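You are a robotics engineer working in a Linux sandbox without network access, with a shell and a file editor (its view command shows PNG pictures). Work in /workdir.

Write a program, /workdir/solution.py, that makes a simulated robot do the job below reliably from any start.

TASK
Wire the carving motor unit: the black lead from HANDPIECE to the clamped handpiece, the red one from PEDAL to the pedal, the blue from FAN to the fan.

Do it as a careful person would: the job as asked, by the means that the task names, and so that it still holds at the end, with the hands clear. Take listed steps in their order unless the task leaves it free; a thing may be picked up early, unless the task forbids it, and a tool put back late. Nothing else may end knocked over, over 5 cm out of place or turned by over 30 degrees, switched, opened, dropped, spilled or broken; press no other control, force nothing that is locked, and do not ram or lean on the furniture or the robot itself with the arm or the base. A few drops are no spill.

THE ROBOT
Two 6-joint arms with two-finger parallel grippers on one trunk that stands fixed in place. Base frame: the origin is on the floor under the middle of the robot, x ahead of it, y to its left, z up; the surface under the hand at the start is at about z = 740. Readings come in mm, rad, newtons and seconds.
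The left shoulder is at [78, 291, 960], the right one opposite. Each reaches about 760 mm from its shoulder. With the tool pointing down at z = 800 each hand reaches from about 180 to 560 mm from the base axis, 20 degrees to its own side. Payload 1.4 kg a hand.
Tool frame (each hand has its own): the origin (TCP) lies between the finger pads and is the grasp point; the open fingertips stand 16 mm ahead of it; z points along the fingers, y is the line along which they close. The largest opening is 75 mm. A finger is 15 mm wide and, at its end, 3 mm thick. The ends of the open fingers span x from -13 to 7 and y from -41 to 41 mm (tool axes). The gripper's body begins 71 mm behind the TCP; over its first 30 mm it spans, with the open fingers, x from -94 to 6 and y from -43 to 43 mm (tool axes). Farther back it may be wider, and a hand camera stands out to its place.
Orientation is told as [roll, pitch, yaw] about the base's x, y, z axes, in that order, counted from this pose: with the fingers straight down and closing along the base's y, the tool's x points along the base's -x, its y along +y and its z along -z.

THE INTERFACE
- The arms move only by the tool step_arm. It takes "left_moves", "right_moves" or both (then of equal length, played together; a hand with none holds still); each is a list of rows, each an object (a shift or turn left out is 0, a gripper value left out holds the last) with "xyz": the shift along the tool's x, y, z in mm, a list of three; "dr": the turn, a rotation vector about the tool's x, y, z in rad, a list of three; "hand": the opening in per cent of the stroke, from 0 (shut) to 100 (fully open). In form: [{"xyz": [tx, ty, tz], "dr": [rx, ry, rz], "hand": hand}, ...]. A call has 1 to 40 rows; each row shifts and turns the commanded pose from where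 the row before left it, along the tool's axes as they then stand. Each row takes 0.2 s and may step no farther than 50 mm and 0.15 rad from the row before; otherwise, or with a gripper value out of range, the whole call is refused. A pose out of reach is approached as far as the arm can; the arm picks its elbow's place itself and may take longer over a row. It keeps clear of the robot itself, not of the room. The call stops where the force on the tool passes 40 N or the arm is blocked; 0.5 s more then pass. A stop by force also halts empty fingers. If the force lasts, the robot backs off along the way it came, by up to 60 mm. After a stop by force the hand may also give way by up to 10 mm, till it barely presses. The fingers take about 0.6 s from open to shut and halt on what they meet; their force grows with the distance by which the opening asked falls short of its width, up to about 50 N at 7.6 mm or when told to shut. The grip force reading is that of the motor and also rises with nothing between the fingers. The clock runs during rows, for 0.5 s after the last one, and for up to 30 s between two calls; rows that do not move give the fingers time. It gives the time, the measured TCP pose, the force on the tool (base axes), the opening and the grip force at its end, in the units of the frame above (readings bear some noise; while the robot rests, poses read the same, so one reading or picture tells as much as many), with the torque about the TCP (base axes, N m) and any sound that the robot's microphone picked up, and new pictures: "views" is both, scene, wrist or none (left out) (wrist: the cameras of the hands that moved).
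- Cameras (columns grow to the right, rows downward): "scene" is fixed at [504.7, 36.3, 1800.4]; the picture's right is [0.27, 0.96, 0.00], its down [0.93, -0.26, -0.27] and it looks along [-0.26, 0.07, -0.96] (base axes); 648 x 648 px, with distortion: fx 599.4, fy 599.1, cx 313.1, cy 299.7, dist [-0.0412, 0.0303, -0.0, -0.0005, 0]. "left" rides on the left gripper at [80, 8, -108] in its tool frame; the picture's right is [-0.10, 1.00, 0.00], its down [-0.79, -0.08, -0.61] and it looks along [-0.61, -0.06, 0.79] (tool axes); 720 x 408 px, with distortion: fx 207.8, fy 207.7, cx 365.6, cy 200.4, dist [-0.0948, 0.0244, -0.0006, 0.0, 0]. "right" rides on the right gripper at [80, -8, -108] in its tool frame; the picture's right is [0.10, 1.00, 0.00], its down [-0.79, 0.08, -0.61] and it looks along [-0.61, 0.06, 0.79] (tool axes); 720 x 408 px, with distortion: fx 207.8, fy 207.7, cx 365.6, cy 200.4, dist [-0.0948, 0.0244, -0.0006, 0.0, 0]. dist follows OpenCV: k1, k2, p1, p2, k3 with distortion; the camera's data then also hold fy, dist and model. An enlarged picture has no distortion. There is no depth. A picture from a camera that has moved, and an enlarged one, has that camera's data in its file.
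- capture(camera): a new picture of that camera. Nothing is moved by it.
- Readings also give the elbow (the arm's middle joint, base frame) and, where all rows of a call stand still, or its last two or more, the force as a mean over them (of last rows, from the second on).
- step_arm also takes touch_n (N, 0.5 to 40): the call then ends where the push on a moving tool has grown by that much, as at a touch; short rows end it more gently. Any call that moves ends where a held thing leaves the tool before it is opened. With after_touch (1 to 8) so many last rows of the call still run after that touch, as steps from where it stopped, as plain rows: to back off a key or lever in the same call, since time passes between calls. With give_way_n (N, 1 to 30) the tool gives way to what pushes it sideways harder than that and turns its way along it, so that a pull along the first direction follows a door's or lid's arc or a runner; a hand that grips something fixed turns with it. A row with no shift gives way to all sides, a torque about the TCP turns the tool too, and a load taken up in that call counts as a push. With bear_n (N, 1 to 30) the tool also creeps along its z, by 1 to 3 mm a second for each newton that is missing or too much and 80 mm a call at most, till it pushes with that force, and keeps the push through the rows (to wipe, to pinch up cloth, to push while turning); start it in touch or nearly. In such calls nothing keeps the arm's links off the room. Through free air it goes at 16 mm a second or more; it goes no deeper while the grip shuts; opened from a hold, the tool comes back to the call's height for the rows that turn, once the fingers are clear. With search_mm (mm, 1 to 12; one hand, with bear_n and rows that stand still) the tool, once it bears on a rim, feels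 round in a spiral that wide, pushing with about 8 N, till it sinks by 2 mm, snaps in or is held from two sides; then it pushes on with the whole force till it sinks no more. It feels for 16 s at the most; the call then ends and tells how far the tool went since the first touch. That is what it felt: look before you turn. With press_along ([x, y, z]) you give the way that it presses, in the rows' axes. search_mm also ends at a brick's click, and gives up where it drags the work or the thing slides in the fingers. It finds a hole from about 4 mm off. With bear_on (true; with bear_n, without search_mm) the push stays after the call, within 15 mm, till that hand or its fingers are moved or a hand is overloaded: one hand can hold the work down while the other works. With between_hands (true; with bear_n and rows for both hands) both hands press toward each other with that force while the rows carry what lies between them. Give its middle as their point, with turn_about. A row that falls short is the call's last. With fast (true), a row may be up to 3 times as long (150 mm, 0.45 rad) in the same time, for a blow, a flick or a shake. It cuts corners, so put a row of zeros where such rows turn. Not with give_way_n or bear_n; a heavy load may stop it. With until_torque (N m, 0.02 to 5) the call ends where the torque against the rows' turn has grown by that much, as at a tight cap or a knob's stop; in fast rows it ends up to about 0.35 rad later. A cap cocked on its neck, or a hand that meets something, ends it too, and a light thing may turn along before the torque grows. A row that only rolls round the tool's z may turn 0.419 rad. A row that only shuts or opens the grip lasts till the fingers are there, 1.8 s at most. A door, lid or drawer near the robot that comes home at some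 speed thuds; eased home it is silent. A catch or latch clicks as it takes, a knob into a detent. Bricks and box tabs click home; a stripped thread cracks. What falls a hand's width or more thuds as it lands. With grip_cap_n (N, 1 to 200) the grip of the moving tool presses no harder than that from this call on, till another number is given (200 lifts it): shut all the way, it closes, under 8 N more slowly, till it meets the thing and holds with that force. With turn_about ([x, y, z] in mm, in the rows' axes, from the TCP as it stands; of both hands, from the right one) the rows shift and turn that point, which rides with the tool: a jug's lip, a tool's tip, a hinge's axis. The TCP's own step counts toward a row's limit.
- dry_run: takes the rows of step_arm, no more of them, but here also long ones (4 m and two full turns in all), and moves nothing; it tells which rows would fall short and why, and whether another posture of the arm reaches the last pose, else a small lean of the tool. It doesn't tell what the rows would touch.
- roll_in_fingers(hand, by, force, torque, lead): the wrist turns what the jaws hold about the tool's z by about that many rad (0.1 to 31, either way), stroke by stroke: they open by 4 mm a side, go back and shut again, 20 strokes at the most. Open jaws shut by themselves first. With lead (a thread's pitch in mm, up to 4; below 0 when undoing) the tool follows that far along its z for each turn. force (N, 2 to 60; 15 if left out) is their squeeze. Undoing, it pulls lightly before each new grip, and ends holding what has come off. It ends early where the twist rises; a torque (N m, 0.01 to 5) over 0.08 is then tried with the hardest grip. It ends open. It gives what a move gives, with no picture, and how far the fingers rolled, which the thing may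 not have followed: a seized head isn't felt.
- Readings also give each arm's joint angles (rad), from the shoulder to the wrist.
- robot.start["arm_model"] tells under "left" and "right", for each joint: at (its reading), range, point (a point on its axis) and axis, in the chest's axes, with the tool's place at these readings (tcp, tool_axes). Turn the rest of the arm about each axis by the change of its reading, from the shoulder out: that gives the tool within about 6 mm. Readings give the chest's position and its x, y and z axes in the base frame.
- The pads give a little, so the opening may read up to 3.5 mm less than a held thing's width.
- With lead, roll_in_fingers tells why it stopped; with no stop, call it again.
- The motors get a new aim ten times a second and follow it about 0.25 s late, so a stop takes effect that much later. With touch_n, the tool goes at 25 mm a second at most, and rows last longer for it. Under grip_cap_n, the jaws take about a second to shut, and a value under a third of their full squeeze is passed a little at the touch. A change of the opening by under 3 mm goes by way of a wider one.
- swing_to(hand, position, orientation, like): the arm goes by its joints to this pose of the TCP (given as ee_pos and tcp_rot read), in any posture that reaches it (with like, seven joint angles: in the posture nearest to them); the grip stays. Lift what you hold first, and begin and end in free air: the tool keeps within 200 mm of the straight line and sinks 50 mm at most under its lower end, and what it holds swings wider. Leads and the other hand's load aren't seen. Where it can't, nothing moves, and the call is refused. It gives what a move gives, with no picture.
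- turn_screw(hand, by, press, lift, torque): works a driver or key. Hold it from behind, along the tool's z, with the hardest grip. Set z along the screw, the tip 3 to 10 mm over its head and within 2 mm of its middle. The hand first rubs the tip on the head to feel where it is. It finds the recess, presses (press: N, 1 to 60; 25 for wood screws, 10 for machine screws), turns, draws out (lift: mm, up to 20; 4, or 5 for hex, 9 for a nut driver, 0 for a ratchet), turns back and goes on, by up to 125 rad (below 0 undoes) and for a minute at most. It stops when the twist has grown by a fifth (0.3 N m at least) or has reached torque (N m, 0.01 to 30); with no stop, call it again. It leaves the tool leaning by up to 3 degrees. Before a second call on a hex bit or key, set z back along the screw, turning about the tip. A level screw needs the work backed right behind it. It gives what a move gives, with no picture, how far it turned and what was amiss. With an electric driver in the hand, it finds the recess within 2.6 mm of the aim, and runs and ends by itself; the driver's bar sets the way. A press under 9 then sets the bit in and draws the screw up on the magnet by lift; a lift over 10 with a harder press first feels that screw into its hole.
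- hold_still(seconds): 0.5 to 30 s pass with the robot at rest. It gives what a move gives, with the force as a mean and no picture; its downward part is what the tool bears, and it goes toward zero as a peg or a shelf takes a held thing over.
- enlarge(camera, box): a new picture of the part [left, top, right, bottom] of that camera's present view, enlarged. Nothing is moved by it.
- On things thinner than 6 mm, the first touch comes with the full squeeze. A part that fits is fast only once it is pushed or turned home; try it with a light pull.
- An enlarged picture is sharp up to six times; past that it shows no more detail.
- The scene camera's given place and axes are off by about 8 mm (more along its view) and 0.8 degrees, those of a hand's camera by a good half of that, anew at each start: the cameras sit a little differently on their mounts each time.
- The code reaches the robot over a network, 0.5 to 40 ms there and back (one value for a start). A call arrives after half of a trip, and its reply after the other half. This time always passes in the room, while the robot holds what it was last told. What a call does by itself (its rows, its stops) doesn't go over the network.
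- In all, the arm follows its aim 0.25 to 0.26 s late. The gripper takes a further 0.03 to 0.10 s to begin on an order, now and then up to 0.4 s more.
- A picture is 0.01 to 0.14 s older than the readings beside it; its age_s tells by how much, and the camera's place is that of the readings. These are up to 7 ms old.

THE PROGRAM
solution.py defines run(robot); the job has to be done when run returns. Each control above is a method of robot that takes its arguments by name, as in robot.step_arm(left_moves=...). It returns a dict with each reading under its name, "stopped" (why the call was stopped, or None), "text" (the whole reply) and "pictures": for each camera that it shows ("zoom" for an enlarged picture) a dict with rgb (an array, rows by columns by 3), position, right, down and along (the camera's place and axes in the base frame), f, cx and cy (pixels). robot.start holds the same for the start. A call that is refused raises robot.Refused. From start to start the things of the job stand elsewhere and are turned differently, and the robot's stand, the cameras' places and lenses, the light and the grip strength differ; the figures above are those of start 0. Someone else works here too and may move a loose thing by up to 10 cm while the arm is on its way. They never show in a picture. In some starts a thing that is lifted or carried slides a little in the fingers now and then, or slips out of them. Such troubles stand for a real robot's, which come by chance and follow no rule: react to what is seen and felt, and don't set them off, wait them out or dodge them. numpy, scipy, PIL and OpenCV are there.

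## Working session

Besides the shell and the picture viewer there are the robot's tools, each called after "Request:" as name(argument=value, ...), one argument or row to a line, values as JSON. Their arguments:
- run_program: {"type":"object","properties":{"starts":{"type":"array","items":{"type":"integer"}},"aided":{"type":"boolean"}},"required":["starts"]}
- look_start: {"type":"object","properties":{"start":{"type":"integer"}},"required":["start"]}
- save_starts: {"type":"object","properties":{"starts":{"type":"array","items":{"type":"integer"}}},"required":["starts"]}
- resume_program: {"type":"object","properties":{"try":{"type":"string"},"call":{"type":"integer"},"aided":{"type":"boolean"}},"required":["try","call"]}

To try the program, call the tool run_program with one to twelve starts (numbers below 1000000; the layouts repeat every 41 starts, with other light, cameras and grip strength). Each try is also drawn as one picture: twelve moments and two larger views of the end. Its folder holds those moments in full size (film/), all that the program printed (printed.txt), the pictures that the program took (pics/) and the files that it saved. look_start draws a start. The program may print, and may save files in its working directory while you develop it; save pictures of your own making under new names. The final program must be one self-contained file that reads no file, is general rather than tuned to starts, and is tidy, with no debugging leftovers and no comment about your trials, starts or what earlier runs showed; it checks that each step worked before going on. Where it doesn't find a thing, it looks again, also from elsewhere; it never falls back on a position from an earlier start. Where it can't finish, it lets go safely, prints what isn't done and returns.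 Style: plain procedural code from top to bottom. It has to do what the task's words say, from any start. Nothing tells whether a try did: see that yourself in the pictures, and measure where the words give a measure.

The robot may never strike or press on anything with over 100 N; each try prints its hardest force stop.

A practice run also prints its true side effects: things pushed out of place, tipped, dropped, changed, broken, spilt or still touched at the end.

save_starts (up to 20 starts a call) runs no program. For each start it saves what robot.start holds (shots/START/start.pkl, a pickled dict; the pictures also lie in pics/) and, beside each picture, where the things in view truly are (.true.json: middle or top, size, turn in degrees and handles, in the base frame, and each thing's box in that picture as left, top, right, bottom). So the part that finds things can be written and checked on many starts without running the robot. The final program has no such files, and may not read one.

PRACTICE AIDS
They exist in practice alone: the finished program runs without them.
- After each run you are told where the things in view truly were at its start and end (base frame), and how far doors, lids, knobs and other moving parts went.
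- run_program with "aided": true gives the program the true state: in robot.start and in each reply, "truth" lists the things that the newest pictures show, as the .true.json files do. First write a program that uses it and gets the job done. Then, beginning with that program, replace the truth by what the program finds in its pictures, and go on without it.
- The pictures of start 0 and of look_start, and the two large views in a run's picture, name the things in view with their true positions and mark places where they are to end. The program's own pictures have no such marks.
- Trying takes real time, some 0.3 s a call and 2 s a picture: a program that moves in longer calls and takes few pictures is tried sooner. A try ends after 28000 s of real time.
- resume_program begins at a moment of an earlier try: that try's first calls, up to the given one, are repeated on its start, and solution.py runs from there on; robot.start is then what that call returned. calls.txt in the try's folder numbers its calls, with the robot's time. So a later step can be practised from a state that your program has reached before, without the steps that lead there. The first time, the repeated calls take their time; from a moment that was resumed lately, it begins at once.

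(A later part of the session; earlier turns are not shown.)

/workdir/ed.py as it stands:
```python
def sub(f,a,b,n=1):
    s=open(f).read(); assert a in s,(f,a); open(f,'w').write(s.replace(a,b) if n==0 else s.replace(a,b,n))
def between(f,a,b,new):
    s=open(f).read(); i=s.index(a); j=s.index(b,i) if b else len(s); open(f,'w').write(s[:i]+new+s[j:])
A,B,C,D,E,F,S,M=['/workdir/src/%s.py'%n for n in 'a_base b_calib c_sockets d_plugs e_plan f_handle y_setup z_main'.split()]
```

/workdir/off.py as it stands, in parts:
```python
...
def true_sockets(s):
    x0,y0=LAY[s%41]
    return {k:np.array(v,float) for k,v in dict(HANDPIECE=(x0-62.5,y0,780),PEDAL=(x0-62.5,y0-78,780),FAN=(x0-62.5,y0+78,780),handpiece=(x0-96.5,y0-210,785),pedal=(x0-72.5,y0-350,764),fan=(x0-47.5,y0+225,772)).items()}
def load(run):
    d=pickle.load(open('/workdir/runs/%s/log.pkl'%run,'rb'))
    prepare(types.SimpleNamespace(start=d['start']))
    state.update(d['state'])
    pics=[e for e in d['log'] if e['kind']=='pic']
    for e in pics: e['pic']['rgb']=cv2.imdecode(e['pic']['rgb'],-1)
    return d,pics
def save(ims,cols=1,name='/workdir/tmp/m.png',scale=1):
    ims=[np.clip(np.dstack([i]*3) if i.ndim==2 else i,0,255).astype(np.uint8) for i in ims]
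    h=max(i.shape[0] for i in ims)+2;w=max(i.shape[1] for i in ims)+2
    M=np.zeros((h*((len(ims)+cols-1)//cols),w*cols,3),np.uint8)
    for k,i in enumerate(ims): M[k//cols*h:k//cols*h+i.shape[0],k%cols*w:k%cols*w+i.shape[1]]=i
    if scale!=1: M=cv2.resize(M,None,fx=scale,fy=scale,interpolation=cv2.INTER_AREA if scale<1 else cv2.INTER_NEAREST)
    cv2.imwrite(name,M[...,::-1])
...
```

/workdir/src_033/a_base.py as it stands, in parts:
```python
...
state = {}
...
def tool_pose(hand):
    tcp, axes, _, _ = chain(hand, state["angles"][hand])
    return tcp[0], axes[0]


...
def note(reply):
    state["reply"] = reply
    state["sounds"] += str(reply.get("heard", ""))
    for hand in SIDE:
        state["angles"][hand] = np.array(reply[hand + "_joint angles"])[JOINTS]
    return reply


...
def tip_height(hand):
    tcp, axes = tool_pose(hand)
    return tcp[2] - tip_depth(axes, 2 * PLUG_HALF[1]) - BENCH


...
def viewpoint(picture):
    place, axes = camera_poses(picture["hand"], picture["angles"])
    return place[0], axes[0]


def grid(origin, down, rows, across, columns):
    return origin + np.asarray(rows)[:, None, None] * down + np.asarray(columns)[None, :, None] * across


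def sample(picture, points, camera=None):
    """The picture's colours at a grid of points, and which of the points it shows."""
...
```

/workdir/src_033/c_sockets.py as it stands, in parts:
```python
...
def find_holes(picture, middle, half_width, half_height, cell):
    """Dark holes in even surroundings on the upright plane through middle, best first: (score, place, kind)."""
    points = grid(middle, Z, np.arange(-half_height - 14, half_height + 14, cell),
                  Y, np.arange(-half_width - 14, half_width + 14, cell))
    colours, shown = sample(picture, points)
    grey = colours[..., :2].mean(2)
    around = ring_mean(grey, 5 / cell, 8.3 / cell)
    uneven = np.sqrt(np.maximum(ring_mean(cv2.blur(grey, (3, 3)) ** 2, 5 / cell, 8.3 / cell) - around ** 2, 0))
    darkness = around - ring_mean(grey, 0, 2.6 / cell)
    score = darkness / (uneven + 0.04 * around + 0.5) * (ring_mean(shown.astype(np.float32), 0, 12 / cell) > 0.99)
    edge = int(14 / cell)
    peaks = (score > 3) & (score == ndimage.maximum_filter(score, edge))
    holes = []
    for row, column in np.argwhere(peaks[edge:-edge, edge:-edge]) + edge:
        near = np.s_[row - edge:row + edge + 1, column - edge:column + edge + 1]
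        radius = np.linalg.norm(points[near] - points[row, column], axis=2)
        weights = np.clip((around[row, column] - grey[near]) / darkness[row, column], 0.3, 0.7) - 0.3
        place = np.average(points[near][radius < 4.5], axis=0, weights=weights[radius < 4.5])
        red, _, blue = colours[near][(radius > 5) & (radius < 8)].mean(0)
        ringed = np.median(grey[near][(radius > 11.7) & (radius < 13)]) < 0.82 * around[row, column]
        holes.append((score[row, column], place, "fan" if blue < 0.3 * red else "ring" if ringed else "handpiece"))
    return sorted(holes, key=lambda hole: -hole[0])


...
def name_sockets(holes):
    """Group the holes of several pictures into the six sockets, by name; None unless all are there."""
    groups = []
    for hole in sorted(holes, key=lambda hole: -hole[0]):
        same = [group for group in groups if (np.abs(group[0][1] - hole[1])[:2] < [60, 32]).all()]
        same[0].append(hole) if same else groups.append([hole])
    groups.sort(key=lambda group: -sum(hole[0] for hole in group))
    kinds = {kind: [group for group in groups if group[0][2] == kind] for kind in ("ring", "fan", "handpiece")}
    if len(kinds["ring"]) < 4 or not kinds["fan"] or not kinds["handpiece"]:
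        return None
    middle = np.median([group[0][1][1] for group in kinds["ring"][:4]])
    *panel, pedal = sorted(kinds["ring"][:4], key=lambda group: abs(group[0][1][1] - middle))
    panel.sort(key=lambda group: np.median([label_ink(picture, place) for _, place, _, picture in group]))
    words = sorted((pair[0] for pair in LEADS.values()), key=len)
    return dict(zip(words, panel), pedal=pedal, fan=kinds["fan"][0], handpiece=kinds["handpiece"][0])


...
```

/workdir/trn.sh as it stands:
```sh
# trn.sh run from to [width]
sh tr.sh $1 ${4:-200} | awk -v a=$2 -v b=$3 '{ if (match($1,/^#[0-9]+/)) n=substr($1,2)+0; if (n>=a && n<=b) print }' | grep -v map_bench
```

```bash
cd /workdir && cat > v1.py <<'EOF'
def ring_mean(image, inner, outer, along=(0, 0)):
    span = np.arange(-int(outer), int(outer) + 1)
    radius = np.hypot(span[:, None], span)
    kernel = ((radius >= inner) & (radius <= outer)).astype(np.float32)
    ramp = span[:, None] * along[0] + span * along[1] + (not any(along))
    ramp = ramp / np.sqrt(np.average(ramp ** 2, weights=kernel))
    return cv2.filter2D(image, -1, kernel * ramp / kernel.sum())


def find_holes(picture, middle, half_width, half_height, cell):
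    """Dark holes in even surroundings on the upright plane through middle, best first: (score, place, kind)."""
    points = grid(middle, Z, np.arange(-half_height - 14, half_height + 14, cell),
                  Y, np.arange(-half_width - 14, half_width + 14, cell))
    colours, shown = sample(picture, points)
    grey = colours[..., :2].mean(2)
    around, *slopes = (ring_mean(grey, 5 / cell, 8.3 / cell, along) for along in ((0, 0), (1, 0), (0, 1)))
    uneven = np.sqrt(np.maximum(ring_mean(cv2.blur(grey, (3, 3)) ** 2, 5 / cell, 8.3 / cell) - around ** 2 - slopes[0]**2 - slopes[1]**2, 0))
    darkness = around - ring_mean(grey, 0, 2.6 / cell)
    score = darkness / (uneven + 0.04 * around + 0.5) * (ring_mean(shown.astype(np.float32), 0, 12 / cell) > 0.99)
    edge = int(14 / cell)
    peaks = (score > 3) & (score == ndimage.maximum_filter(score, edge))
    holes = []
    for row, column in np.argwhere(peaks[edge:-edge, edge:-edge]) + edge:
        near = np.s_[row - edge:row + edge + 1, column - edge:column + edge + 1]
        radius = np.linalg.norm(points[near] - points[row, column], axis=2)
        weights = np.clip((around[row, column] - grey[near]) / darkness[row, column], 0.3, 0.7) - 0.3
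        place = np.average(points[near][radius < 4.5], axis=0, weights=weights[radius < 4.5])
        red, _, blue = colours[near][(radius > 5) & (radius < 8)].mean(0)
        ringed = np.median(grey[near][(radius > 11.7) & (radius < 13)]) < 0.82 * around[row, column]
        holes.append((score[row, column], place, "fan" if blue < 0.3 * red else "ring" if ringed else "handpiece"))
    return sorted(holes, key=lambda hole: -hole[0])
EOF
cat > sv.sh <<'EOF'
cd /workdir; (OMP_NUM_THREADS=1 python svtest.py 0 2 $1 > tmp/a0.txt & OMP_NUM_THREADS=1 python svtest.py 1 2 $1 > tmp/a1.txt; wait); sort tmp/a0.txt tmp/a1.txt > tmp/new.txt
python - <<'P'
import re,numpy as np
rows=[]
for l in open('/workdir/tmp/new.txt'):
    b=np.array(re.search(r'\[([\d ]+)\]',l).group(1).split(),int); rows.append(b)
    if 'FAIL' in l or b.min()<7 or '(' in l: print(l[:200].rstrip())
rows=np.array(rows); print(len(rows),'min',rows.min(0),'p10',np.percentile(rows,10,axis=0),'median',np.median(rows,0))
P
EOF
sh sv.sh v1.py
cat > t47.py <<'EOF'
exec(open('off.py').read())
ims=[]
for a in sys.argv[1:]:
    run,name=a.split(':')
    d=pickle.load(open('svc/%s.pkl'%run,'rb')); state.clear(); state.update(d['state'])
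    T=true_sockets(int(run.split('start')[1]))
    p=min(d['pics'],key=lambda p:abs(viewpoint(p)[0][1]-T[name][1])); p['rgb']=cv2.imdecode(p['rgb'],-1)
    ims.append(sample(p,grid(T[name],-Z,np.arange(-25,25,.3),-Y,np.arange(-25,25,.3)))[0])
save(ims,6)
EOF
python t47.py 031_start54:handpiece 031_start54:pedal 031_start54:fan 018_start58:fan 031_start41:HANDPIECE 035_start138:handpiece 025_start49:handpiece 030_start90:handpiece 032_start127:handpiece 032_start131:handpiece 018_start6:handpiece 030_start140:pedal
```

```text
016_start1 FAIL [18 15 18 18 18 18] 20  [('handpiece', 3.4, [617, -253, 786]), ('fan', 3.4, [692, 127, 772]), ('handpiece', 3.2, [420, 165, 786]), ('handpiece', 3.1, [403, -417, 786])]
016_start10 FAIL [16 17 16  7 16 17] 25  [('handpiece', 3.5, [390, 435, 786]), ('handpiece', 3.2, [392, 470, 785]), ('handpiece', 3.1, [572, -302, 785]), ('handpiece', 3.0, [478, -348, 786])]
016_start14 OK [15 16 15  8 15 14] 24  [('handpiece', 3.1, [637, 268, 786]), ('handpiece', 3.7, [548, -285, 787])]
016_start19 OK [17 16 17 12 17 20] 16  [('handpiece', 3.5, [635, 58, 785])]
016_start4 OK [15 15 15  7 16 17] 22  [('handpiece', 3.7, [347, 472, 785]), ('handpiece', 3.1, [346, 437, 786])]
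017_start0 OK [16 16 17 12 13 16] 20  [('fan', 3.1, [715, 256, 772]), ('handpiece', 3.0, [584, -287, 785])]
017_start1 FAIL [18 16 18 18 18 18] 20  [('handpiece', 3.2, [612, -248, 787]), ('fan', 3.4, [694, 128, 772]), ('handpiece', 3.2, [419, 166, 786]), ('handpiece', 3.1, [400, -417, 786])]
017_start10 OK [16 17 16  7 17 17] 25  [('handpiece', 3.6, [391, 468, 785]), ('handpiece', 3.4, [390, 433, 786]), ('handpiece', 3.1, [570, -302, 785])]
017_start14 OK [16 16 15  8 15 14] 24  [('handpiece', 3.5, [559, -284, 786])]
017_start19 OK [16 17 17 10 18 19] 16  [('handpiece', 3.4, [637, 55, 785]), ('handpiece', 3.2, [632, -47, 785])]
017_start4 OK [15 15 15  7 16 17] 22  [('handpiece', 3.6, [345, 472, 786]), ('handpiece', 3.1, [345, 437, 786])]
018_start2 OK [16 16 16  5 13 16] 22  [('handpiece', 3.1, [547, -250, 785])]
018_start58 OK [16 18 17 12 16 18] 16  [('handpiece', 3.0, [643, -41, 786])]
018_start6 OK [17 19 16  6 15 16] 21
018_start7 FAIL [16 17 16 11 14 16] 21  [('handpiece', 3.2, [451, -116, 786])]
019_start13 OK [17 16 19 12 14 17] 20  [('handpiece', 3.2, [537, -117, 787])]
019_start16 OK [16 17 14  6 14 15] 23
019_start18 OK [18 18 19  6 14 17] 23
019_start46 OK [18 16 17 10 16 17] 19  [('handpiece', 3.2, [396, -373, 786])]
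019_start9 OK [15 17 15  5 15 15] 23
025_start42 OK [17 16 17 14 17 18] 20  [('handpiece', 3.2, [609, -251, 787]), ('handpiece', 3.1, [398, -416, 786])]
025_start45 OK [15 15 15  7 15 17] 22  [('handpiece', 4.0, [344, 469, 786]), ('handpiece', 3.3, [343, 435, 786])]
025_start49 OK [15 15 15  5 12 19] 18
025_start51 OK [14 15 16  7 16 16] 24  [('handpiece', 3.0, [505, 278, 785]), ('handpiece', 3.5, [392, 470, 786]), ('handpiece', 3.1, [391, 435, 786])]
025_start56 OK [16 18 15  7 13 16] 20  [('handpiece', 3.1, [541, -114, 787])]
025_start87 OK [16 16 16  8 16 16] 19  [('handpiece', 3.2, [407, 319, 785])]
025_start88 OK [16 17 14  7 16 15] 21  [('handpiece', 3.3, [307, 431, 786])]
030_start128 OK [15 15 15  6 14 15] 19
030_start129 FAIL [18 20 18 15 18 19] 21  [('handpiece', 3.2, [427, 157, 785]), ('handpiece', 3.1, [512, -289, 785])]
030_start140 OK [18 19 17 16 18 17] 17  [('handpiece', 3.1, [679, -44, 786])]
030_start83 OK [15 15 15 10 15 15] 20  [('handpiece', 3.8, [300, 439, 786])]
030_start86 OK [14 14 14  7 15 16] 22  [('handpiece', 3.0, [670, 122, 786]), ('handpiece', 3.6, [345, 472, 786]), ('handpiece', 3.2, [345, 438, 786]), ('handpiece', 3.0, [640, 283, 786])]
030_start90 OK [15 16 17  4 13 17] 18
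030_start92 OK [14 15 14  6 14 16] 24  [('handpiece', 3.2, [391, 471, 786])]
031_start44 FAIL [16 17 16  7 18 15] 22  [('handpiece', 3.0, [497, -76, 786])]
031_start48 FAIL [16 17 15 10 15 15] 20  [('handpiece', 3.1, [418, 357, 786]), ('handpiece', 3.1, [450, -116, 786])]
031_start50 OK [16 17 15 11 17 15] 23  [('handpiece', 3.1, [698, 273, 785])]
031_start84 OK [16 17 15  7 14 16] 22  [('handpiece', 3.0, [629, -147, 785])]
031_start85 OK [17 17 17  6 18 16] 22  [('handpiece', 3.1, [644, 278, 785]), ('handpiece', 3.7, [574, -192, 786])]
031_start91 OK [15 16 15  6 15 14] 22  [('handpiece', 3.1, [648, 276, 786])]
032_start124 OK [16 16 15  5 13 16] 20
032_start127 OK [15 14 14  4 13 15] 21  [('handpiece', 3.4, [347, 473, 785])]
032_start131 OK [14 15 17  4 12 16] 18
032_start135 FAIL [20 20 19 10 17 20] 24  [('handpiece', 3.3, [478, -76, 786])]
032_start82 FAIL [18 17 17 14 17 17] 20  [('handpiece', 3.1, [421, 311, 786])]
032_start95 OK [15 16 17 11 14 14] 20  [('fan', 3.3, [684, 259, 772])]
034_start28 OK [15 17 15  5 12 15] 20
034_start30 OK [16 15 17  8 16 18] 21  [('handpiece', 3.4, [355, 468, 785]), ('handpiece', 3.2, [355, 433, 786])]
035_start110 OK [17 18 19  5 16 18] 19  [('ring', 3.4, [445, 375, 775]), ('handpiece', 3.3, [409, -334, 786])]
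035_start112 OK [16 16 16  8 16 18] 21  [('handpiece', 3.1, [472, 278, 786]), ('handpiece', 3.9, [355, 470, 786]), ('handpiece', 3.5, [356, 436, 786])]
035_start136 OK [15 16 19 11 12 16] 20  [('handpiece', 3.1, [538, -115, 787])]
035_start138 FAIL [19 19 17 15 18 18] 20  [('handpiece', 3.4, [411, 310, 786])]
035_start71 OK [16 15 16  8 16 17] 21  [('handpiece', 3.6, [354, 470, 786])]
86 min [13 14 13  4 12 13] p10 [15.  15.  15.   5.5 13.  15. ] median [16. 16. 16.  8. 15. 16.]
```

View /workdir/tmp/m.png

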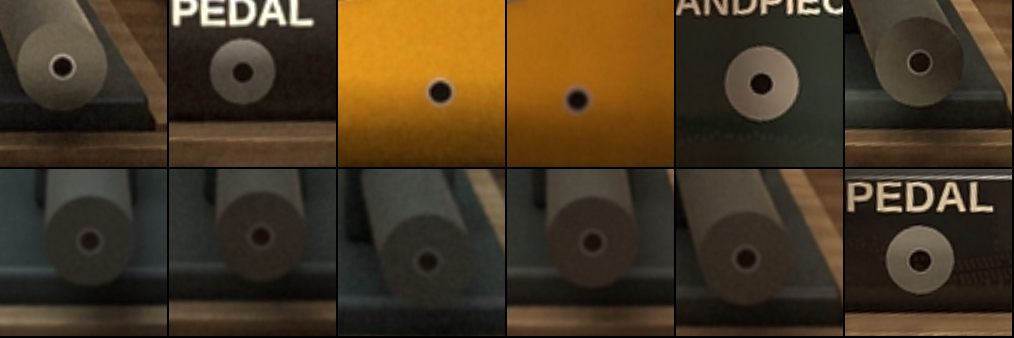

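```bash
cd /workdir && python - <<'EOF'
s=open('v1.py').read()
s=s.replace("""    score = darkness / (uneven""","""    contrast = darkness + np.maximum(0, ring_mean(grey, 3.1 / cell, 4.1 / cell) - around) - np.hypot(*slopes)
    score = contrast / (uneven""")
open('v2.py','w').write(s)
s=open('v1.py').read()
s=s.replace("""    score = darkness / (uneven""","""    contrast = np.minimum(2 * darkness, darkness + ring_mean(grey, 3.1 / cell, 4.1 / cell) - around) - np.hypot(*slopes)
    score = contrast / (uneven""")
open('v3.py','w').write(s)
EOF
sh sv.sh v2.py; sh sv.sh v3.py
```

```text
025_start45 OK [14 14 14 10 14 17] 22  [('handpiece', 3.5, [344, 469, 786])]
030_start86 OK [14 14 14 12 14 15] 22  [('handpiece', 3.0, [345, 472, 786])]
030_start90 OK [15 15 16  6 12 16] 18
030_start96 OK [13 13 13  6 11 13] 24
032_start127 OK [14 14 14  6 12 15] 21
035_start112 OK [15 15 16 11 16 17] 21  [('handpiece', 3.1, [355, 470, 786])]
035_start138 FAIL [19 19 16 19 18 18] 20  [('handpiece', 3.1, [411, 310, 786])]
86 min [13 13 13  6 10 13] p10 [14. 14. 14.  7. 12. 14.] median [16.  16.  16.  12.5 14.5 15. ]
030_start90 OK [11 11 12  6 11 12] 18
030_start96 OK [ 9 10  9  6 10  9] 24
031_start54 OK [11 11 12 14  6 12] 20
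032_start127 OK [11 10 11  6 11 11] 21
86 min [9 9 9 6 6 9] p10 [10.  10.  10.   7.  11.  10.5] median [12. 11. 11. 12. 14. 12.]
```

```bash
cd /workdir && cat > t48.py <<'EOF'
exec(open('off.py').read())
cv2.setNumThreads(1)
old=find_holes
G=dict(globals()); exec(open('v2.py').read(),G); new=G['find_holes']
k,n=int(sys.argv[1]),int(sys.argv[2]); R=[]
for f in sorted(glob.glob('svc/03*.pkl'))[k::n]:
    d=pickle.load(open(f,'rb')); state.clear(); state.update(d['state'])
    for e in d['others']:
        p=e['pic']; p['rgb']=cv2.imdecode(p['rgb'],-1); state['errors']=e['errors']
        if e['by']=='sight_socket':
            mid=np.mean(e['points'],0); name=min(e['sockets'],key=lambda k:np.linalg.norm(e['sockets'][k]-mid))
            a,b=old(p,mid,14,14,.3),new(p,mid,14,14,.3)
            R.append(('sight',f,e['n'],name,a[0][0] if a else 0,b[0][0] if b else 0,np.linalg.norm(a[0][1]-b[0][1]) if a and b else -1,len(b)))
        else:
            for name,mid in e['sockets'].items():
                a,b=old(p,mid,8,8,.5),new(p,mid,8,8,.5)
                R.append(('full' if name in e['plugged'] else 'empty',f,e['n'],name,a[0][0] if a else 0,b[0][0] if b else 0,0,len(b)))
pickle.dump(R,open('tmp/R%d.pkl'%k,'wb'))
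EOF
(OMP_NUM_THREADS=1 python t48.py 0 2 & OMP_NUM_THREADS=1 python t48.py 1 2; wait); python - <<'EOF'
import pickle,numpy as np
R=pickle.load(open('/workdir/tmp/R0.pkl','rb'))+pickle.load(open('/workdir/tmp/R1.pkl','rb'))
for kind in ('sight','empty','full'):
    for name in ['HANDPIECE','PEDAL','FAN','handpiece','pedal','fan']:
        r=np.array([x[4:] for x in R if x[0]==kind and x[3]==name])
        print(kind,name,len(r),'old',np.percentile(r[:,0],[0,2,10,50,75,100]).round(1),'new',np.percentile(r[:,1],[0,2,10,50,75,100]).round(1),'d',r[:,2].max().round(2),'n',r[:,3].max())
print([x for x in R if x[0]=='full' and x[5]>0]); print([x for x in R if x[0]=='sight' and x[5]<5])
EOF
```

```text
sight HANDPIECE 84 old [ 0.   0.   0.  12.4 14.  19.4] new [ 0.   0.   0.  13.2 15.  19.4] d 0.28 n 1.0
sight PEDAL 84 old [ 0.   0.   0.  11.8 14.1 19.6] new [ 0.   0.   0.  12.9 14.8 19.6] d 0.56 n 1.0
sight FAN 80 old [ 0.   3.5  5.8 12.6 13.9 20.7] new [ 0.   4.8 11.5 13.9 15.3 20.6] d 0.3 n 1.0
sight handpiece 90 old [ 0.   0.   0.   6.5  8.2 16.6] new [ 0.   0.   4.5 14.3 17.2 25.9] d 0.05 n 1.0
sight pedal 85 old [ 0.   0.   0.  12.7 14.  19.9] new [ 0.   0.   0.  13.9 15.1 19.7] d 0.74 n 1.0
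sight fan 80 old [ 0.   0.   0.  12.6 14.5 19.5] new [ 0.   0.   0.  14.4 15.2 19.5] d 0.29 n 1.0
empty HANDPIECE 246 old [ 0.   0.   0.  11.9 13.8 19.1] new [ 0.   0.   0.  11.8 13.7 18.8] d 0.0 n 1.0
empty PEDAL 448 old [ 0.   0.   0.  12.  13.8 19.4] new [ 0.   0.   0.  11.7 13.6 19.2] d 0.0 n 1.0
empty FAN 664 old [ 0.   0.   0.  12.5 14.  19.3] new [ 0.   0.   0.  12.1 13.8 19.1] d 0.0 n 1.0
empty handpiece 204 old [ 0.   0.   0.   3.8  5.3 12.3] new [ 0.   0.   0.   4.2  5.6 12.1] d 0.0 n 1.0
empty pedal 366 old [ 0.   0.   0.   0.  11.3 17.3] new [ 0.   0.   0.   0.  10.8 16.8] d 0.0 n 1.0
empty fan 584 old [ 0.   0.   0.  11.  12.6 18.6] new [ 0.   0.   0.  10.4 12.2 18.3] d 0.0 n 1.0
full HANDPIECE 498 old [0. 0. 0. 0. 0. 0.] new [0. 0. 0. 0. 0. 0.] d 0 n 0
full PEDAL 296 old [0. 0. 0. 0. 0. 0.] new [0. 0. 0. 0. 0. 0.] d 0 n 0
full FAN 80 old [0. 0. 0. 0. 0. 0.] new [0. 0. 0. 0. 0. 0.] d 0 n 0
full handpiece 540 old [0. 0. 0. 0. 0. 0.] new [0. 0. 0. 0. 0. 0.] d 0 n 0
full pedal 378 old [0. 0. 0. 0. 0. 0.] new [0. 0. 0. 0. 0. 0.] d 0 n 0
full fan 160 old [0. 0. 0. 0. 0. 0.] new [0. 0. 0. 0. 0. 0.] d 0 n 0
[]
[('sight', 'svc/030_start140.pkl', 79, 'handpiece', 0, np.float32(3.5112162), -1, 1), ('sight', 'svc/030_start140.pkl', 125, 'HANDPIECE', 0, 0, -1, 0), ('sight', 'svc/030_start140.pkl', 164, 'pedal', 0, 0, -1, 0), ('sight', 'svc/030_start140.pkl', 203, 'PEDAL', 0, 0, -1, 0), ('sight', 'svc/030_start140.pkl', 246, 'fan', 0, 0, -1, 0), ('sight', 'svc/030_start90.pkl', 267, 'fan', 0, 0, -1, 0), ('sight', 'svc/030_start94.pkl', 133, 'HANDPIECE', 0, 0, -1, 0), ('sight', 'svc/030_start94.pkl', 216, 'PEDAL', 0, 0, -1, 0), ('sight', 'svc/030_start97.pkl', 78, 'handpiece', 0, 0, -1, 0), ('sight', 'svc/030_start97.pkl', 178, 'pedal', 0, 0, -1, 0), ('sight', 'svc/031_start41.pkl',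 123, 'HANDPIECE', 0, 0, -1, 0), ('sight', 'svc/031_start41.pkl', 213, 'PEDAL', np.float32(3.1194785), 0, -1, 0), ('sight', 'svc/031_start41.pkl', 253, 'fan', np.float32(3.5198452), np.float32(3.4898171), np.float64(0.0), 1), ('sight', 'svc/031_start41.pkl', 301, 'FAN', np.float32(4.376392), np.float32(4.3131475), np.float64(0.0), 1), ('sight', 'svc/031_start44.pkl', 217, 'PEDAL', 0, np.float32(3.3504913), -1, 1), ('sight', 'svc/031_start44.pkl', 261, 'fan', 0, 0, -1, 0), ('sight', 'svc/031_start50.pkl', 253, 'fan', 0, 0, -1, 0), ('sight', 'svc/031_start54.pkl', 78, 'HANDPIECE', 0, 0, -1, 0), ('sight', 'svc/031_start54.pkl', 153, 'pedal', 0, 0, -1, 0), ('sight', 'svc/031_start54.pkl', 193, 'PEDAL', 0, 0, -1, 0), ('sight', 'svc/031_start54.pkl', 298, 'fan', 0, 0, -1, 0), ('sight', 'svc/031_start84.pkl', 112, 'HANDPIECE', 0, 0, -1, 0), ('sight', 'svc/031_start84.pkl', 216, 'PEDAL', 0, 0, -1, 0), ('sight', 'svc/031_start84.pkl', 259, 'fan', np.float32(4.26698), np.float32(4.213587), np.float64(0.0), 1), ('sight', 'svc/031_start89.pkl', 162, 'pedal', 0, 0, -1, 0), ('sight', 'svc/032_start135.pkl', 224, 'handpiece', 0, np.float32(4.616102), -1, 1), ('sight', 'svc/032_start135.pkl', 302, 'HANDPIECE', 0, 0, -1, 0), ('sight', 'svc/032_start135.pkl', 390, 'PEDAL', np.float32(3.4944057), np.float32(3.3889515), np.float64(0.0), 1), ('sight', 'svc/032_start135.pkl', 392, 'PEDAL', 0, 0, -1, 0), ('sight', 'svc/032_start135.pkl', 465, 'fan', 0, 0, -1, 0), ('sight', 'svc/034_start28.pkl', 79, 'handpiece', 0, np.float32(3.3125622), -1, 1), ('sight', 'svc/034_start28.pkl', 115, 'HANDPIECE', 0, 0, -1, 0), ('sight', 'svc/034_start28.pkl', 156, 'pedal', 0, 0, -1, 0), ('sight', 'svc/034_start28.pkl', 257, 'fan', 0, 0, -1, 0), ('sight', 'svc/035_start110.pkl', 78, 'handpiece', 0, np.float32(4.358578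), -1, 1), ('sight', 'svc/035_start110.pkl', 190, 'HANDPIECE', np.float32(3.6910474), np.float32(4.961072), np.float64(0.04928757362037598), 1), ('sight', 'svc/035_start110.pkl', 238, 'handpiece', 0, np.float32(4.541661), -1, 1), ('sight', 'svc/035_start110.pkl', 282, 'pedal', 0, 0, -1, 0), ('sight', 'svc/035_start110.pkl', 337, 'PEDAL', 0, np.float32(3.0778496), -1, 1), ('sight', 'svc/035_start110.pkl', 376, 'fan', np.float32(4.5903783), np.float32(4.608276), np.float64(0.019043297942928566), 1), ('sight', 'svc/035_start136.pkl', 257, 'fan', 0, 0, -1, 0), ('sight', 'svc/035_start138.pkl', 79, 'handpiece', 0, np.float32(3.2823768), -1, 1), ('sight', 'svc/035_start138.pkl', 129, 'HANDPIECE', 0, np.float32(3.611644), -1, 1), ('sight', 'svc/035_start138.pkl', 181, 'pedal', 0, 0, -1, 0), ('sight', 'svc/035_start138.pkl', 230, 'PEDAL', 0, 0, -1, 0), ('sight', 'svc/035_start138.pkl', 232, 'PEDAL', 0, np.float32(3.018988), -1, 1), ('sight', 'svc/035_start138.pkl', 286, 'fan', 0, np.float32(3.2317846), -1, 1), ('sight', 'svc/035_start138.pkl', 340, 'FAN', 0, 0, -1, 0), ('sight', 'svc/030_start129.pkl', 173, 'pedal', 0, np.float32(4.7996163), -1, 1), ('sight', 'svc/030_start142.pkl', 131, 'handpiece', 0, 0, -1, 0), ('sight', 'svc/030_start142.pkl', 181, 'pedal', np.float32(3.0419378), 0, -1, 0), ('sight', 'svc/030_start142.pkl', 292, 'fan', 0, 0, -1, 0), ('sight', 'svc/030_start92.pkl', 165, 'pedal', 0, 0, -1, 0), ('sight', 'svc/030_start96.pkl', 125, 'HANDPIECE', np.float32(3.8163188), np.float32(4.1823707), np.float64(0.0), 1), ('sight', 'svc/030_start96.pkl', 209, 'PEDAL', 0, 0, -1, 0), ('sight', 'svc/030_start96.pkl', 250, 'fan', 0, 0, -1, 0), ('sight', 'svc/030_start98.pkl', 223, 'PEDAL', 0, 0, -1, 0), ('sight', 'svc/031_start43.pkl', 78, 'handpiece', 0, 0, -1, 0), ('sight',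 'svc/031_start43.pkl', 112, 'HANDPIECE', 0, 0, -1, 0), ('sight', 'svc/031_start43.pkl', 210, 'PEDAL', 0, np.float32(3.4961863), -1, 1), ('sight', 'svc/031_start48.pkl', 184, 'pedal', 0, 0, -1, 0), ('sight', 'svc/031_start48.pkl', 270, 'fan', np.float32(3.1806264), np.float32(3.2246404), np.float64(0.0), 1), ('sight', 'svc/031_start52.pkl', 126, 'HANDPIECE', 0, 0, -1, 0), ('sight', 'svc/031_start52.pkl', 167, 'pedal', 0, 0, -1, 0), ('sight', 'svc/031_start52.pkl', 215, 'PEDAL', np.float32(4.3485837), np.float32(4.283732), np.float64(0.0), 1), ('sight', 'svc/031_start91.pkl', 185, 'PEDAL', 0, 0, -1, 0), ('sight', 'svc/032_start124.pkl', 123, 'handpiece', 0, 0, -1, 0), ('sight', 'svc/032_start82.pkl', 78, 'handpiece', 0, 0, -1, 0), ('sight', 'svc/032_start82.pkl', 121, 'HANDPIECE', 0, 0, -1, 0), ('sight', 'svc/032_start82.pkl', 209, 'PEDAL', 0, 0, -1, 0), ('sight', 'svc/032_start95.pkl', 206, 'PEDAL', 0, 0, -1, 0), ('sight', 'svc/034_start30.pkl', 265, 'fan', 0, 0, -1, 0), ('sight', 'svc/035_start137.pkl', 220, 'PEDAL', 0, 0, -1, 0), ('sight', 'svc/035_start137.pkl', 261, 'fan', 0, 0, -1, 0), ('sight', 'svc/035_start139.pkl', 123, 'HANDPIECE', 0, 0, -1, 0), ('sight', 'svc/035_start139.pkl', 174, 'pedal', 0, 0, -1, 0), ('sight', 'svc/035_start139.pkl', 219, 'PEDAL', 0, 0, -1, 0), ('sight', 'svc/035_start139.pkl', 260, 'fan', 0, 0, -1, 0)]
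```

```bash
cd /workdir && cat > t49.py <<'EOF'
exec(open('off.py').read())
ims=[]
for a in sys.argv[1:]:
    run,ns=a.split(':')
    d=pickle.load(open('svc/%s.pkl'%run,'rb')); state.clear(); state.update(d['state'])
    for e in d['others']:
        if str(e['n']) in ns.split(','):
            p=e['pic']; p['rgb']=cv2.imdecode(p['rgb'],-1); state['errors']=e['errors']; mid=np.mean(e['points'],0)
            im=np.ascontiguousarray(sample(p,grid(mid,-Z,np.arange(-30,30,.36),-Y,np.arange(-30,30,.36)))[0].astype(np.uint8))
            cv2.putText(im,p['hand'][0]+' %d'%(viewpoint(p)[0]-mid)[1],(2,12),0,.4,(255,255,0)); ims.append(im)
save(ims,6)
EOF
python t49.py 030_start140:123,125,127,162,164,166,201,203,205 035_start138:230,232,284,286,288,338,340,342 032_start135:390,392 035_start139:121,123,125,172,174,176
```

```text
(no output)
```

View /workdir/tmp/m.png

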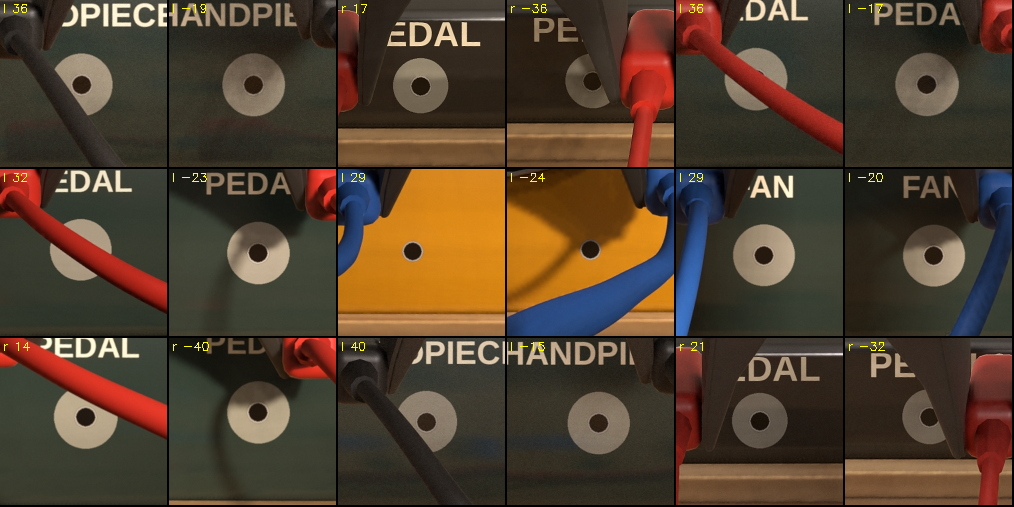

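```bash
cd /workdir && python - <<'EOF'
exec(open('ed.py').read())
between(C,'def ring_mean','def find_holes','''def ring_mean(image, inner, outer, ramp=(0, 0)):
    """Mean over a ring (radii in pixels) round each pixel; with a ramp, of what grows steadily in that direction."""
    span = np.arange(-int(outer), int(outer) + 1)
    radius = np.hypot(span[:, None], span)
    ring = ((radius >= inner) & (radius <= outer)).astype(np.float32)
    weights = span[:, None] * ramp[0] + span * ramp[1] if any(ramp) else ring
    return cv2.filter2D(image, -1, ring * weights / np.sqrt((ring * weights ** 2).sum() * ring.sum()))


''')
between(C,'    around = ring_mean(grey, 5','    edge = int(14','''    face = 5 / cell, 8.3 / cell
    around = ring_mean(grey, *face)
    shading = np.hypot(ring_mean(grey, *face, (1, 0)), ring_mean(grey, *face, (0, 1)))
    uneven = np.sqrt(np.maximum(ring_mean(cv2.blur(grey, (3, 3)) ** 2, *face) - around ** 2 - shading ** 2, 0))
    darkness = around - ring_mean(grey, 0, 2.6 / cell)
    collar = np.maximum(0, ring_mean(grey, 3.1 / cell, 4.1 / cell) - around)
    score = (darkness + collar - shading) / (uneven + 0.04 * around + 0.5)
    score *= (darkness > 0) & (ring_mean(shown.astype(np.float32), 0, 12 / cell) > 0.99)
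''')
sub(C,'''        same = [group for group in groups if (np.abs(group[0][1] - hole[1])[:2] < [60, 32]).all()]
        same[0].append(hole) if same else groups.append([hole])
    groups.sort(key=lambda group: -sum(hole[0] for hole in group))
''','''        near = [group for group in groups if (np.abs(group[0][1] - hole[1])[:2] < [60, 32]).all()]
        if not near:
            groups.append([hole])
        elif hole[2] == near[0][0][2]:
            near[0].append(hole)
    groups.sort(key=lambda group: -sum(hole[0] ** 2 for hole in group))
''')
EOF
sh sv.sh; cat mz.py; cat > t50.py <<'EOF'
exec(open('off.py').read())
d,pics=load(sys.argv[1]); ims=[]
print([(e['n'],e['by'][:5]) for e in pics if e['n']>40])
for e in pics:
    if str(e['n']) in sys.argv[2:]: ims.append(cv2.resize(e['pic']['rgb'],(540,306),interpolation=cv2.INTER_AREA))
save(ims,2)
EOF
python t50.py 035_start110; sh trn.sh 035_start110 90 200 | cut -c1-220
```

```text
025_start45 OK [14 14 14 10 14 17] 22  [('handpiece', 3.5, [344, 469, 786])]
030_start86 OK [14 14 14 12 14 15] 22  [('handpiece', 3.0, [345, 472, 786])]
030_start90 OK [15 15 16  6 12 16] 18
030_start96 OK [13 13 13  6 11 13] 24
032_start127 OK [14 14 14  6 12 15] 21
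035_start112 OK [15 15 16 11 16 17] 21  [('handpiece', 3.1, [355, 470, 786])]
035_start138 OK [19 19 16 19 18 18] 20  [('handpiece', 3.1, [411, 310, 786])]
86 min [13 13 13  6 10 13] p10 [14. 14. 14.  7. 12. 14.] median [16.  16.  16.  12.5 14.5 15. ]
import sys,cv2,numpy as np,glob
run,cols,scale=sys.argv[1],int(sys.argv[2]),float(sys.argv[3]); ims=[]
for n in sys.argv[4:]:
    im=cv2.imread(glob.glob('runs/%s/pics/%03d_*.png'%(run,int(n)))[0]); im=cv2.resize(im,(int(720*scale),int(408*scale)),interpolation=cv2.INTER_AREA)
    im=(255*(im/235.).clip(0,1)**.75).astype(np.uint8); cv2.putText(im,n,(3,14),0,.5,(0,255,255),1); ims.append(im)
ims+=[ims[0]*0]*(-len(ims)%cols)
cv2.imwrite('tmp/m.png',np.vstack([np.hstack(ims[k:k+cols]) for k in range(0,len(ims),cols)]))
[(42, 'map_b'), (58, 'map_b'), (60, 'map_b'), (63, 'look_'), (78, 'sight'), (80, 'sight'), (82, 'sight'), (84, 'sight'), (89, 'look_'), (91, 'map_b'), (93, 'map_b'), (96, 'look_'), (110, 'sight'), (112, 'sight'), (116, '_afte'), (124, '_afte'), (132, '_afte'), (142, '_afte'), (147, '_afte'), (157, '_afte'), (167, 'look_'), (169, 'map_b'), (171, 'map_b'), (174, 'look_'), (188, 'sight'), (190, 'sight'), (194, '_afte'), (213, 'map_b'), (215, 'map_b'), (218, 'look_'), (227, 'look_'), (229, 'look_'), (238, 'sight'), (240, 'sight'), (244, '_afte'), (261, 'map_b'), (263, 'map_b'), (266, 'look_'), (280, 'sight'), (282, 'sight'), (286, '_afte'), (307, 'map_b'), (310, 'map_b'), (313, 'look_'), (322, 'look_'), (325, 'look_'), (335, 'sight'), (337, 'sight'), (339, '_afte'), (355, 'map_b'), (357, 'map_b'), (360, 'look_'), (374, 'sight'), (376, 'sight'), (379, '_afte'), (399, 'map_b'), (401, 'map_b'), (404, 'look_'), (413, 'look_'), (415, 'look_'), (427, 'sight'), (429, 'sight'), (432, '_afte'), (450, 'map_b'), (453, 'map_b')]
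#93 t=189 next_socket() -> HANDPIECE
#96 t=196 look_near(left) -> {black,0.86,[356.6 47.7],yaw:31.50}
 true [345.0, 44.0, 747.0] 90 err [11.6 3.7 0.5]
#101 t=205 straddle() -> [349.6 44.8 762.2]
#102 t=207 set_gap(left) -> 13.60
 pose ([337.1 33.2 768.8], att[-44. -1. 32.]) tip z 12.4
#103 t=208 pick() -> ([-7.4 0. 16.4], [-0.7 -0. 0.7])
 grasp ['left', 44, 15, 0, 0, 0]
#103 t=208 landing_spot(handpiece) -> [ 377.1 -127.6 ]
#108 t=256 hoist(HANDPIECE) -> None
#112 t=260 sight_socket(left, HANDPIECE) -> [475.4 64.8 780.7]
#115 t=269 line_up(left) -> 0.12
 true tip [ 0.5 1. -12. ] 90 model [-11.1 2. 1.4]
#120 t=274 press_home(left) -> None
 path -10.8,1,-5 -10.2,1,-7 -9.7,1,-7 -10.9,1,-7
#123 t=280 line_up(left) -> 0.98
 true tip [ 0.5 3. -11. ] 91 model [-11.7 4.4 2.4]
#128 t=284 press_home(left) -> None
 path -10.8,1,-6 -10.6,1,-9 -10.0,0,-7 -10.9,1,-8
#131 t=291 line_up(left) -> 0.93
 true tip [ 0.5 -2. -13. ] 90 model [-11.1 -0.6 0.5]
#136 t=295 press_home(left) -> None
 path -10.0,1,-4 -10.0,1,-6 -9.4,1,-5 -10.8,0,-6
#141 t=307 line_up(left) -> 4.21
 true tip [ 0.5 3. -11. ] 91 model [-11.3 3.3 2.3]
#146 t=316 line_up(left) -> 0.35
 true tip [ 0.5 1. -16. ] 91 model [-11.2 1.6 -2. ]
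#151 t=320 press_home(left) -> None
 path -10.5,0,-5 -10.4,1,-7 -10.0,1,-6 -10.8,0,-6
#156 t=332 line_up(left) -> 0.87
 true tip [ 0.5 5. -12. ] 91 model [-11.1 5.8 1.2]
#161 t=336 press_home(left) -> None
 path -10.7,2,-6 -10.1,2,-7 -10.4,2,-7 -11.3,2,-7
#165 t=343 set_gap(left) -> 28.40
 pose ([428.8 66.8 758.7], att[-44. 1. 0.]) tip z 2.2
#167 t=345 look_near(left) -> {black,0.74,[445.4 69.8],yaw:-16.50}
 true [432.0, 64.0, 749.0] 97 err [13.4 5.8 -1.5]
#171 t=351 next_socket() -> HANDPIECE
#174 t=358 look_near(left) -> {black,0.84,[444.9 65.1],yaw:-27}
 true [432.0, 64.0, 749.0] 97 err [12.9 1.1 -1.5]
#179 t=365 straddle() -> [444.9 65.2 747. ]
#180 t=366 set_gap(left) -> 14.20
 pose ([433.6 71. 757.6], att[-49. -0. -27.]) tip z 1.8
#181 t=368 pick() -> ([-0.4 0. 16.5], [-0.7 0. 0.8])
 grasp ['left', 48, 15, 0, 0, 0]
#181 t=368 landing_spot(handpiece) -> [ 378.4 -103.1 ]
#186 t=415 hoist(HANDPIECE) -> None
#190 t=420 sight_socket(left, HANDPIECE) -> [476.8 64.8 780.3]
#193 t=429 line_up(left) -> 0.82
 true tip [0.5 1. 2. ] 99 model [-4.5 1.6 1.9]Traceback (most recent call last):
  File "/workdir/t50.py", line 6, in <module>
    save(ims,2)
    ~~~~^^^^^^^
  File "<string>", line 18, in save
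ValueError: max() iterable argument is empty
```

```bash
cd /workdir && sed -i 's/(540,306)/(432,245)/; s/save(ims,2)/save(ims,3)/; /^print/d' t50.py && python t50.py 035_start110 78 80 82 84 96 110; python - <<'EOF'
exec(open('/workdir/off.py').read())
d,pics=load('035_start110')
for e in d['log']:
    if e['kind']=='call' and 95<=e['n']<=103 and e['name']=='step_arm':
        r=e['reply']; state['errors']=e['errors']; note(r); print(e['n'],e['stack'][-4:],tool_pose('left')[0],round(tip_height('left'),1),r['left_contact_force'],r['left_finger_gap'],r['stopped'])
EOF
grep -h "tip z" runs/03[0-5]*/trace.txt | awk '{print int($NF+100.5)-100}' | sort -n | uniq -c | tr '\n' ';'
```

```text
95 ['follow', 'command', '<genexpr>', 'step'] [337.8  43.2 828.6] 72.1 [-1.4, 3.6, 1.0] 27.8 None
97 ['follow', 'command', '<genexpr>', 'step'] [347.   35.6 778.6] 22.2 [-1.8, 3.4, 1.6] 27.8 None
98 ['follow', 'command', '<genexpr>', 'step'] [347.   34.9 773.6] 17.2 [-2.8, -0.5, 9.5] 28.0 None
99 ['touch_down', 'command', '<genexpr>', 'step'] [353.1  35.4 773.5] 17.2 [-0.9, -0.1, 8.0] 27.8 None
100 ['touch_down', 'command', '<genexpr>', 'step'] [353.4  35.6 773. ] 16.7 [-0.6, -0.5, 8.1] 27.8 None
101 ['follow', 'command', '<genexpr>', 'step'] [337.1  33.2 768.8] 12.4 [0.2, -1.2, 2.3] 27.8 None
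102 ['seize', 'g', 'set_gap', 'step'] [337.1  33.2 768.8] 12.4 [-0.2, 1.5, 2.2] 13.6 None
103 ['follow', 'command', '<genexpr>', 'step'] [345.3  38.  791.5] 35.1 [-1.2, -0.6, -1.8] 13.6 None
      2 -1;     27 0;     81 1;    111 2;     87 3;     69 4;     31 5;     38 6;      6 7;     12 8;      5 9;      7 10;      3 11;      4 12;      7 13;      8 14;      6 15;      4 16;      9 17;      9 18;      3 19;      3 20;      6 21;      6 22;      8 23;      2 24;      5 25;      7 26;      1 27;      3 28;      2 29;      3 30;      9 31;     12 32;     16 33;     34 34;     28 35;     13 36;      9 37;     10 38;     14 39;      8 40;      7 41;      2 42;      1 93;      1 192;      1 193;      1 195;      1 247;
```

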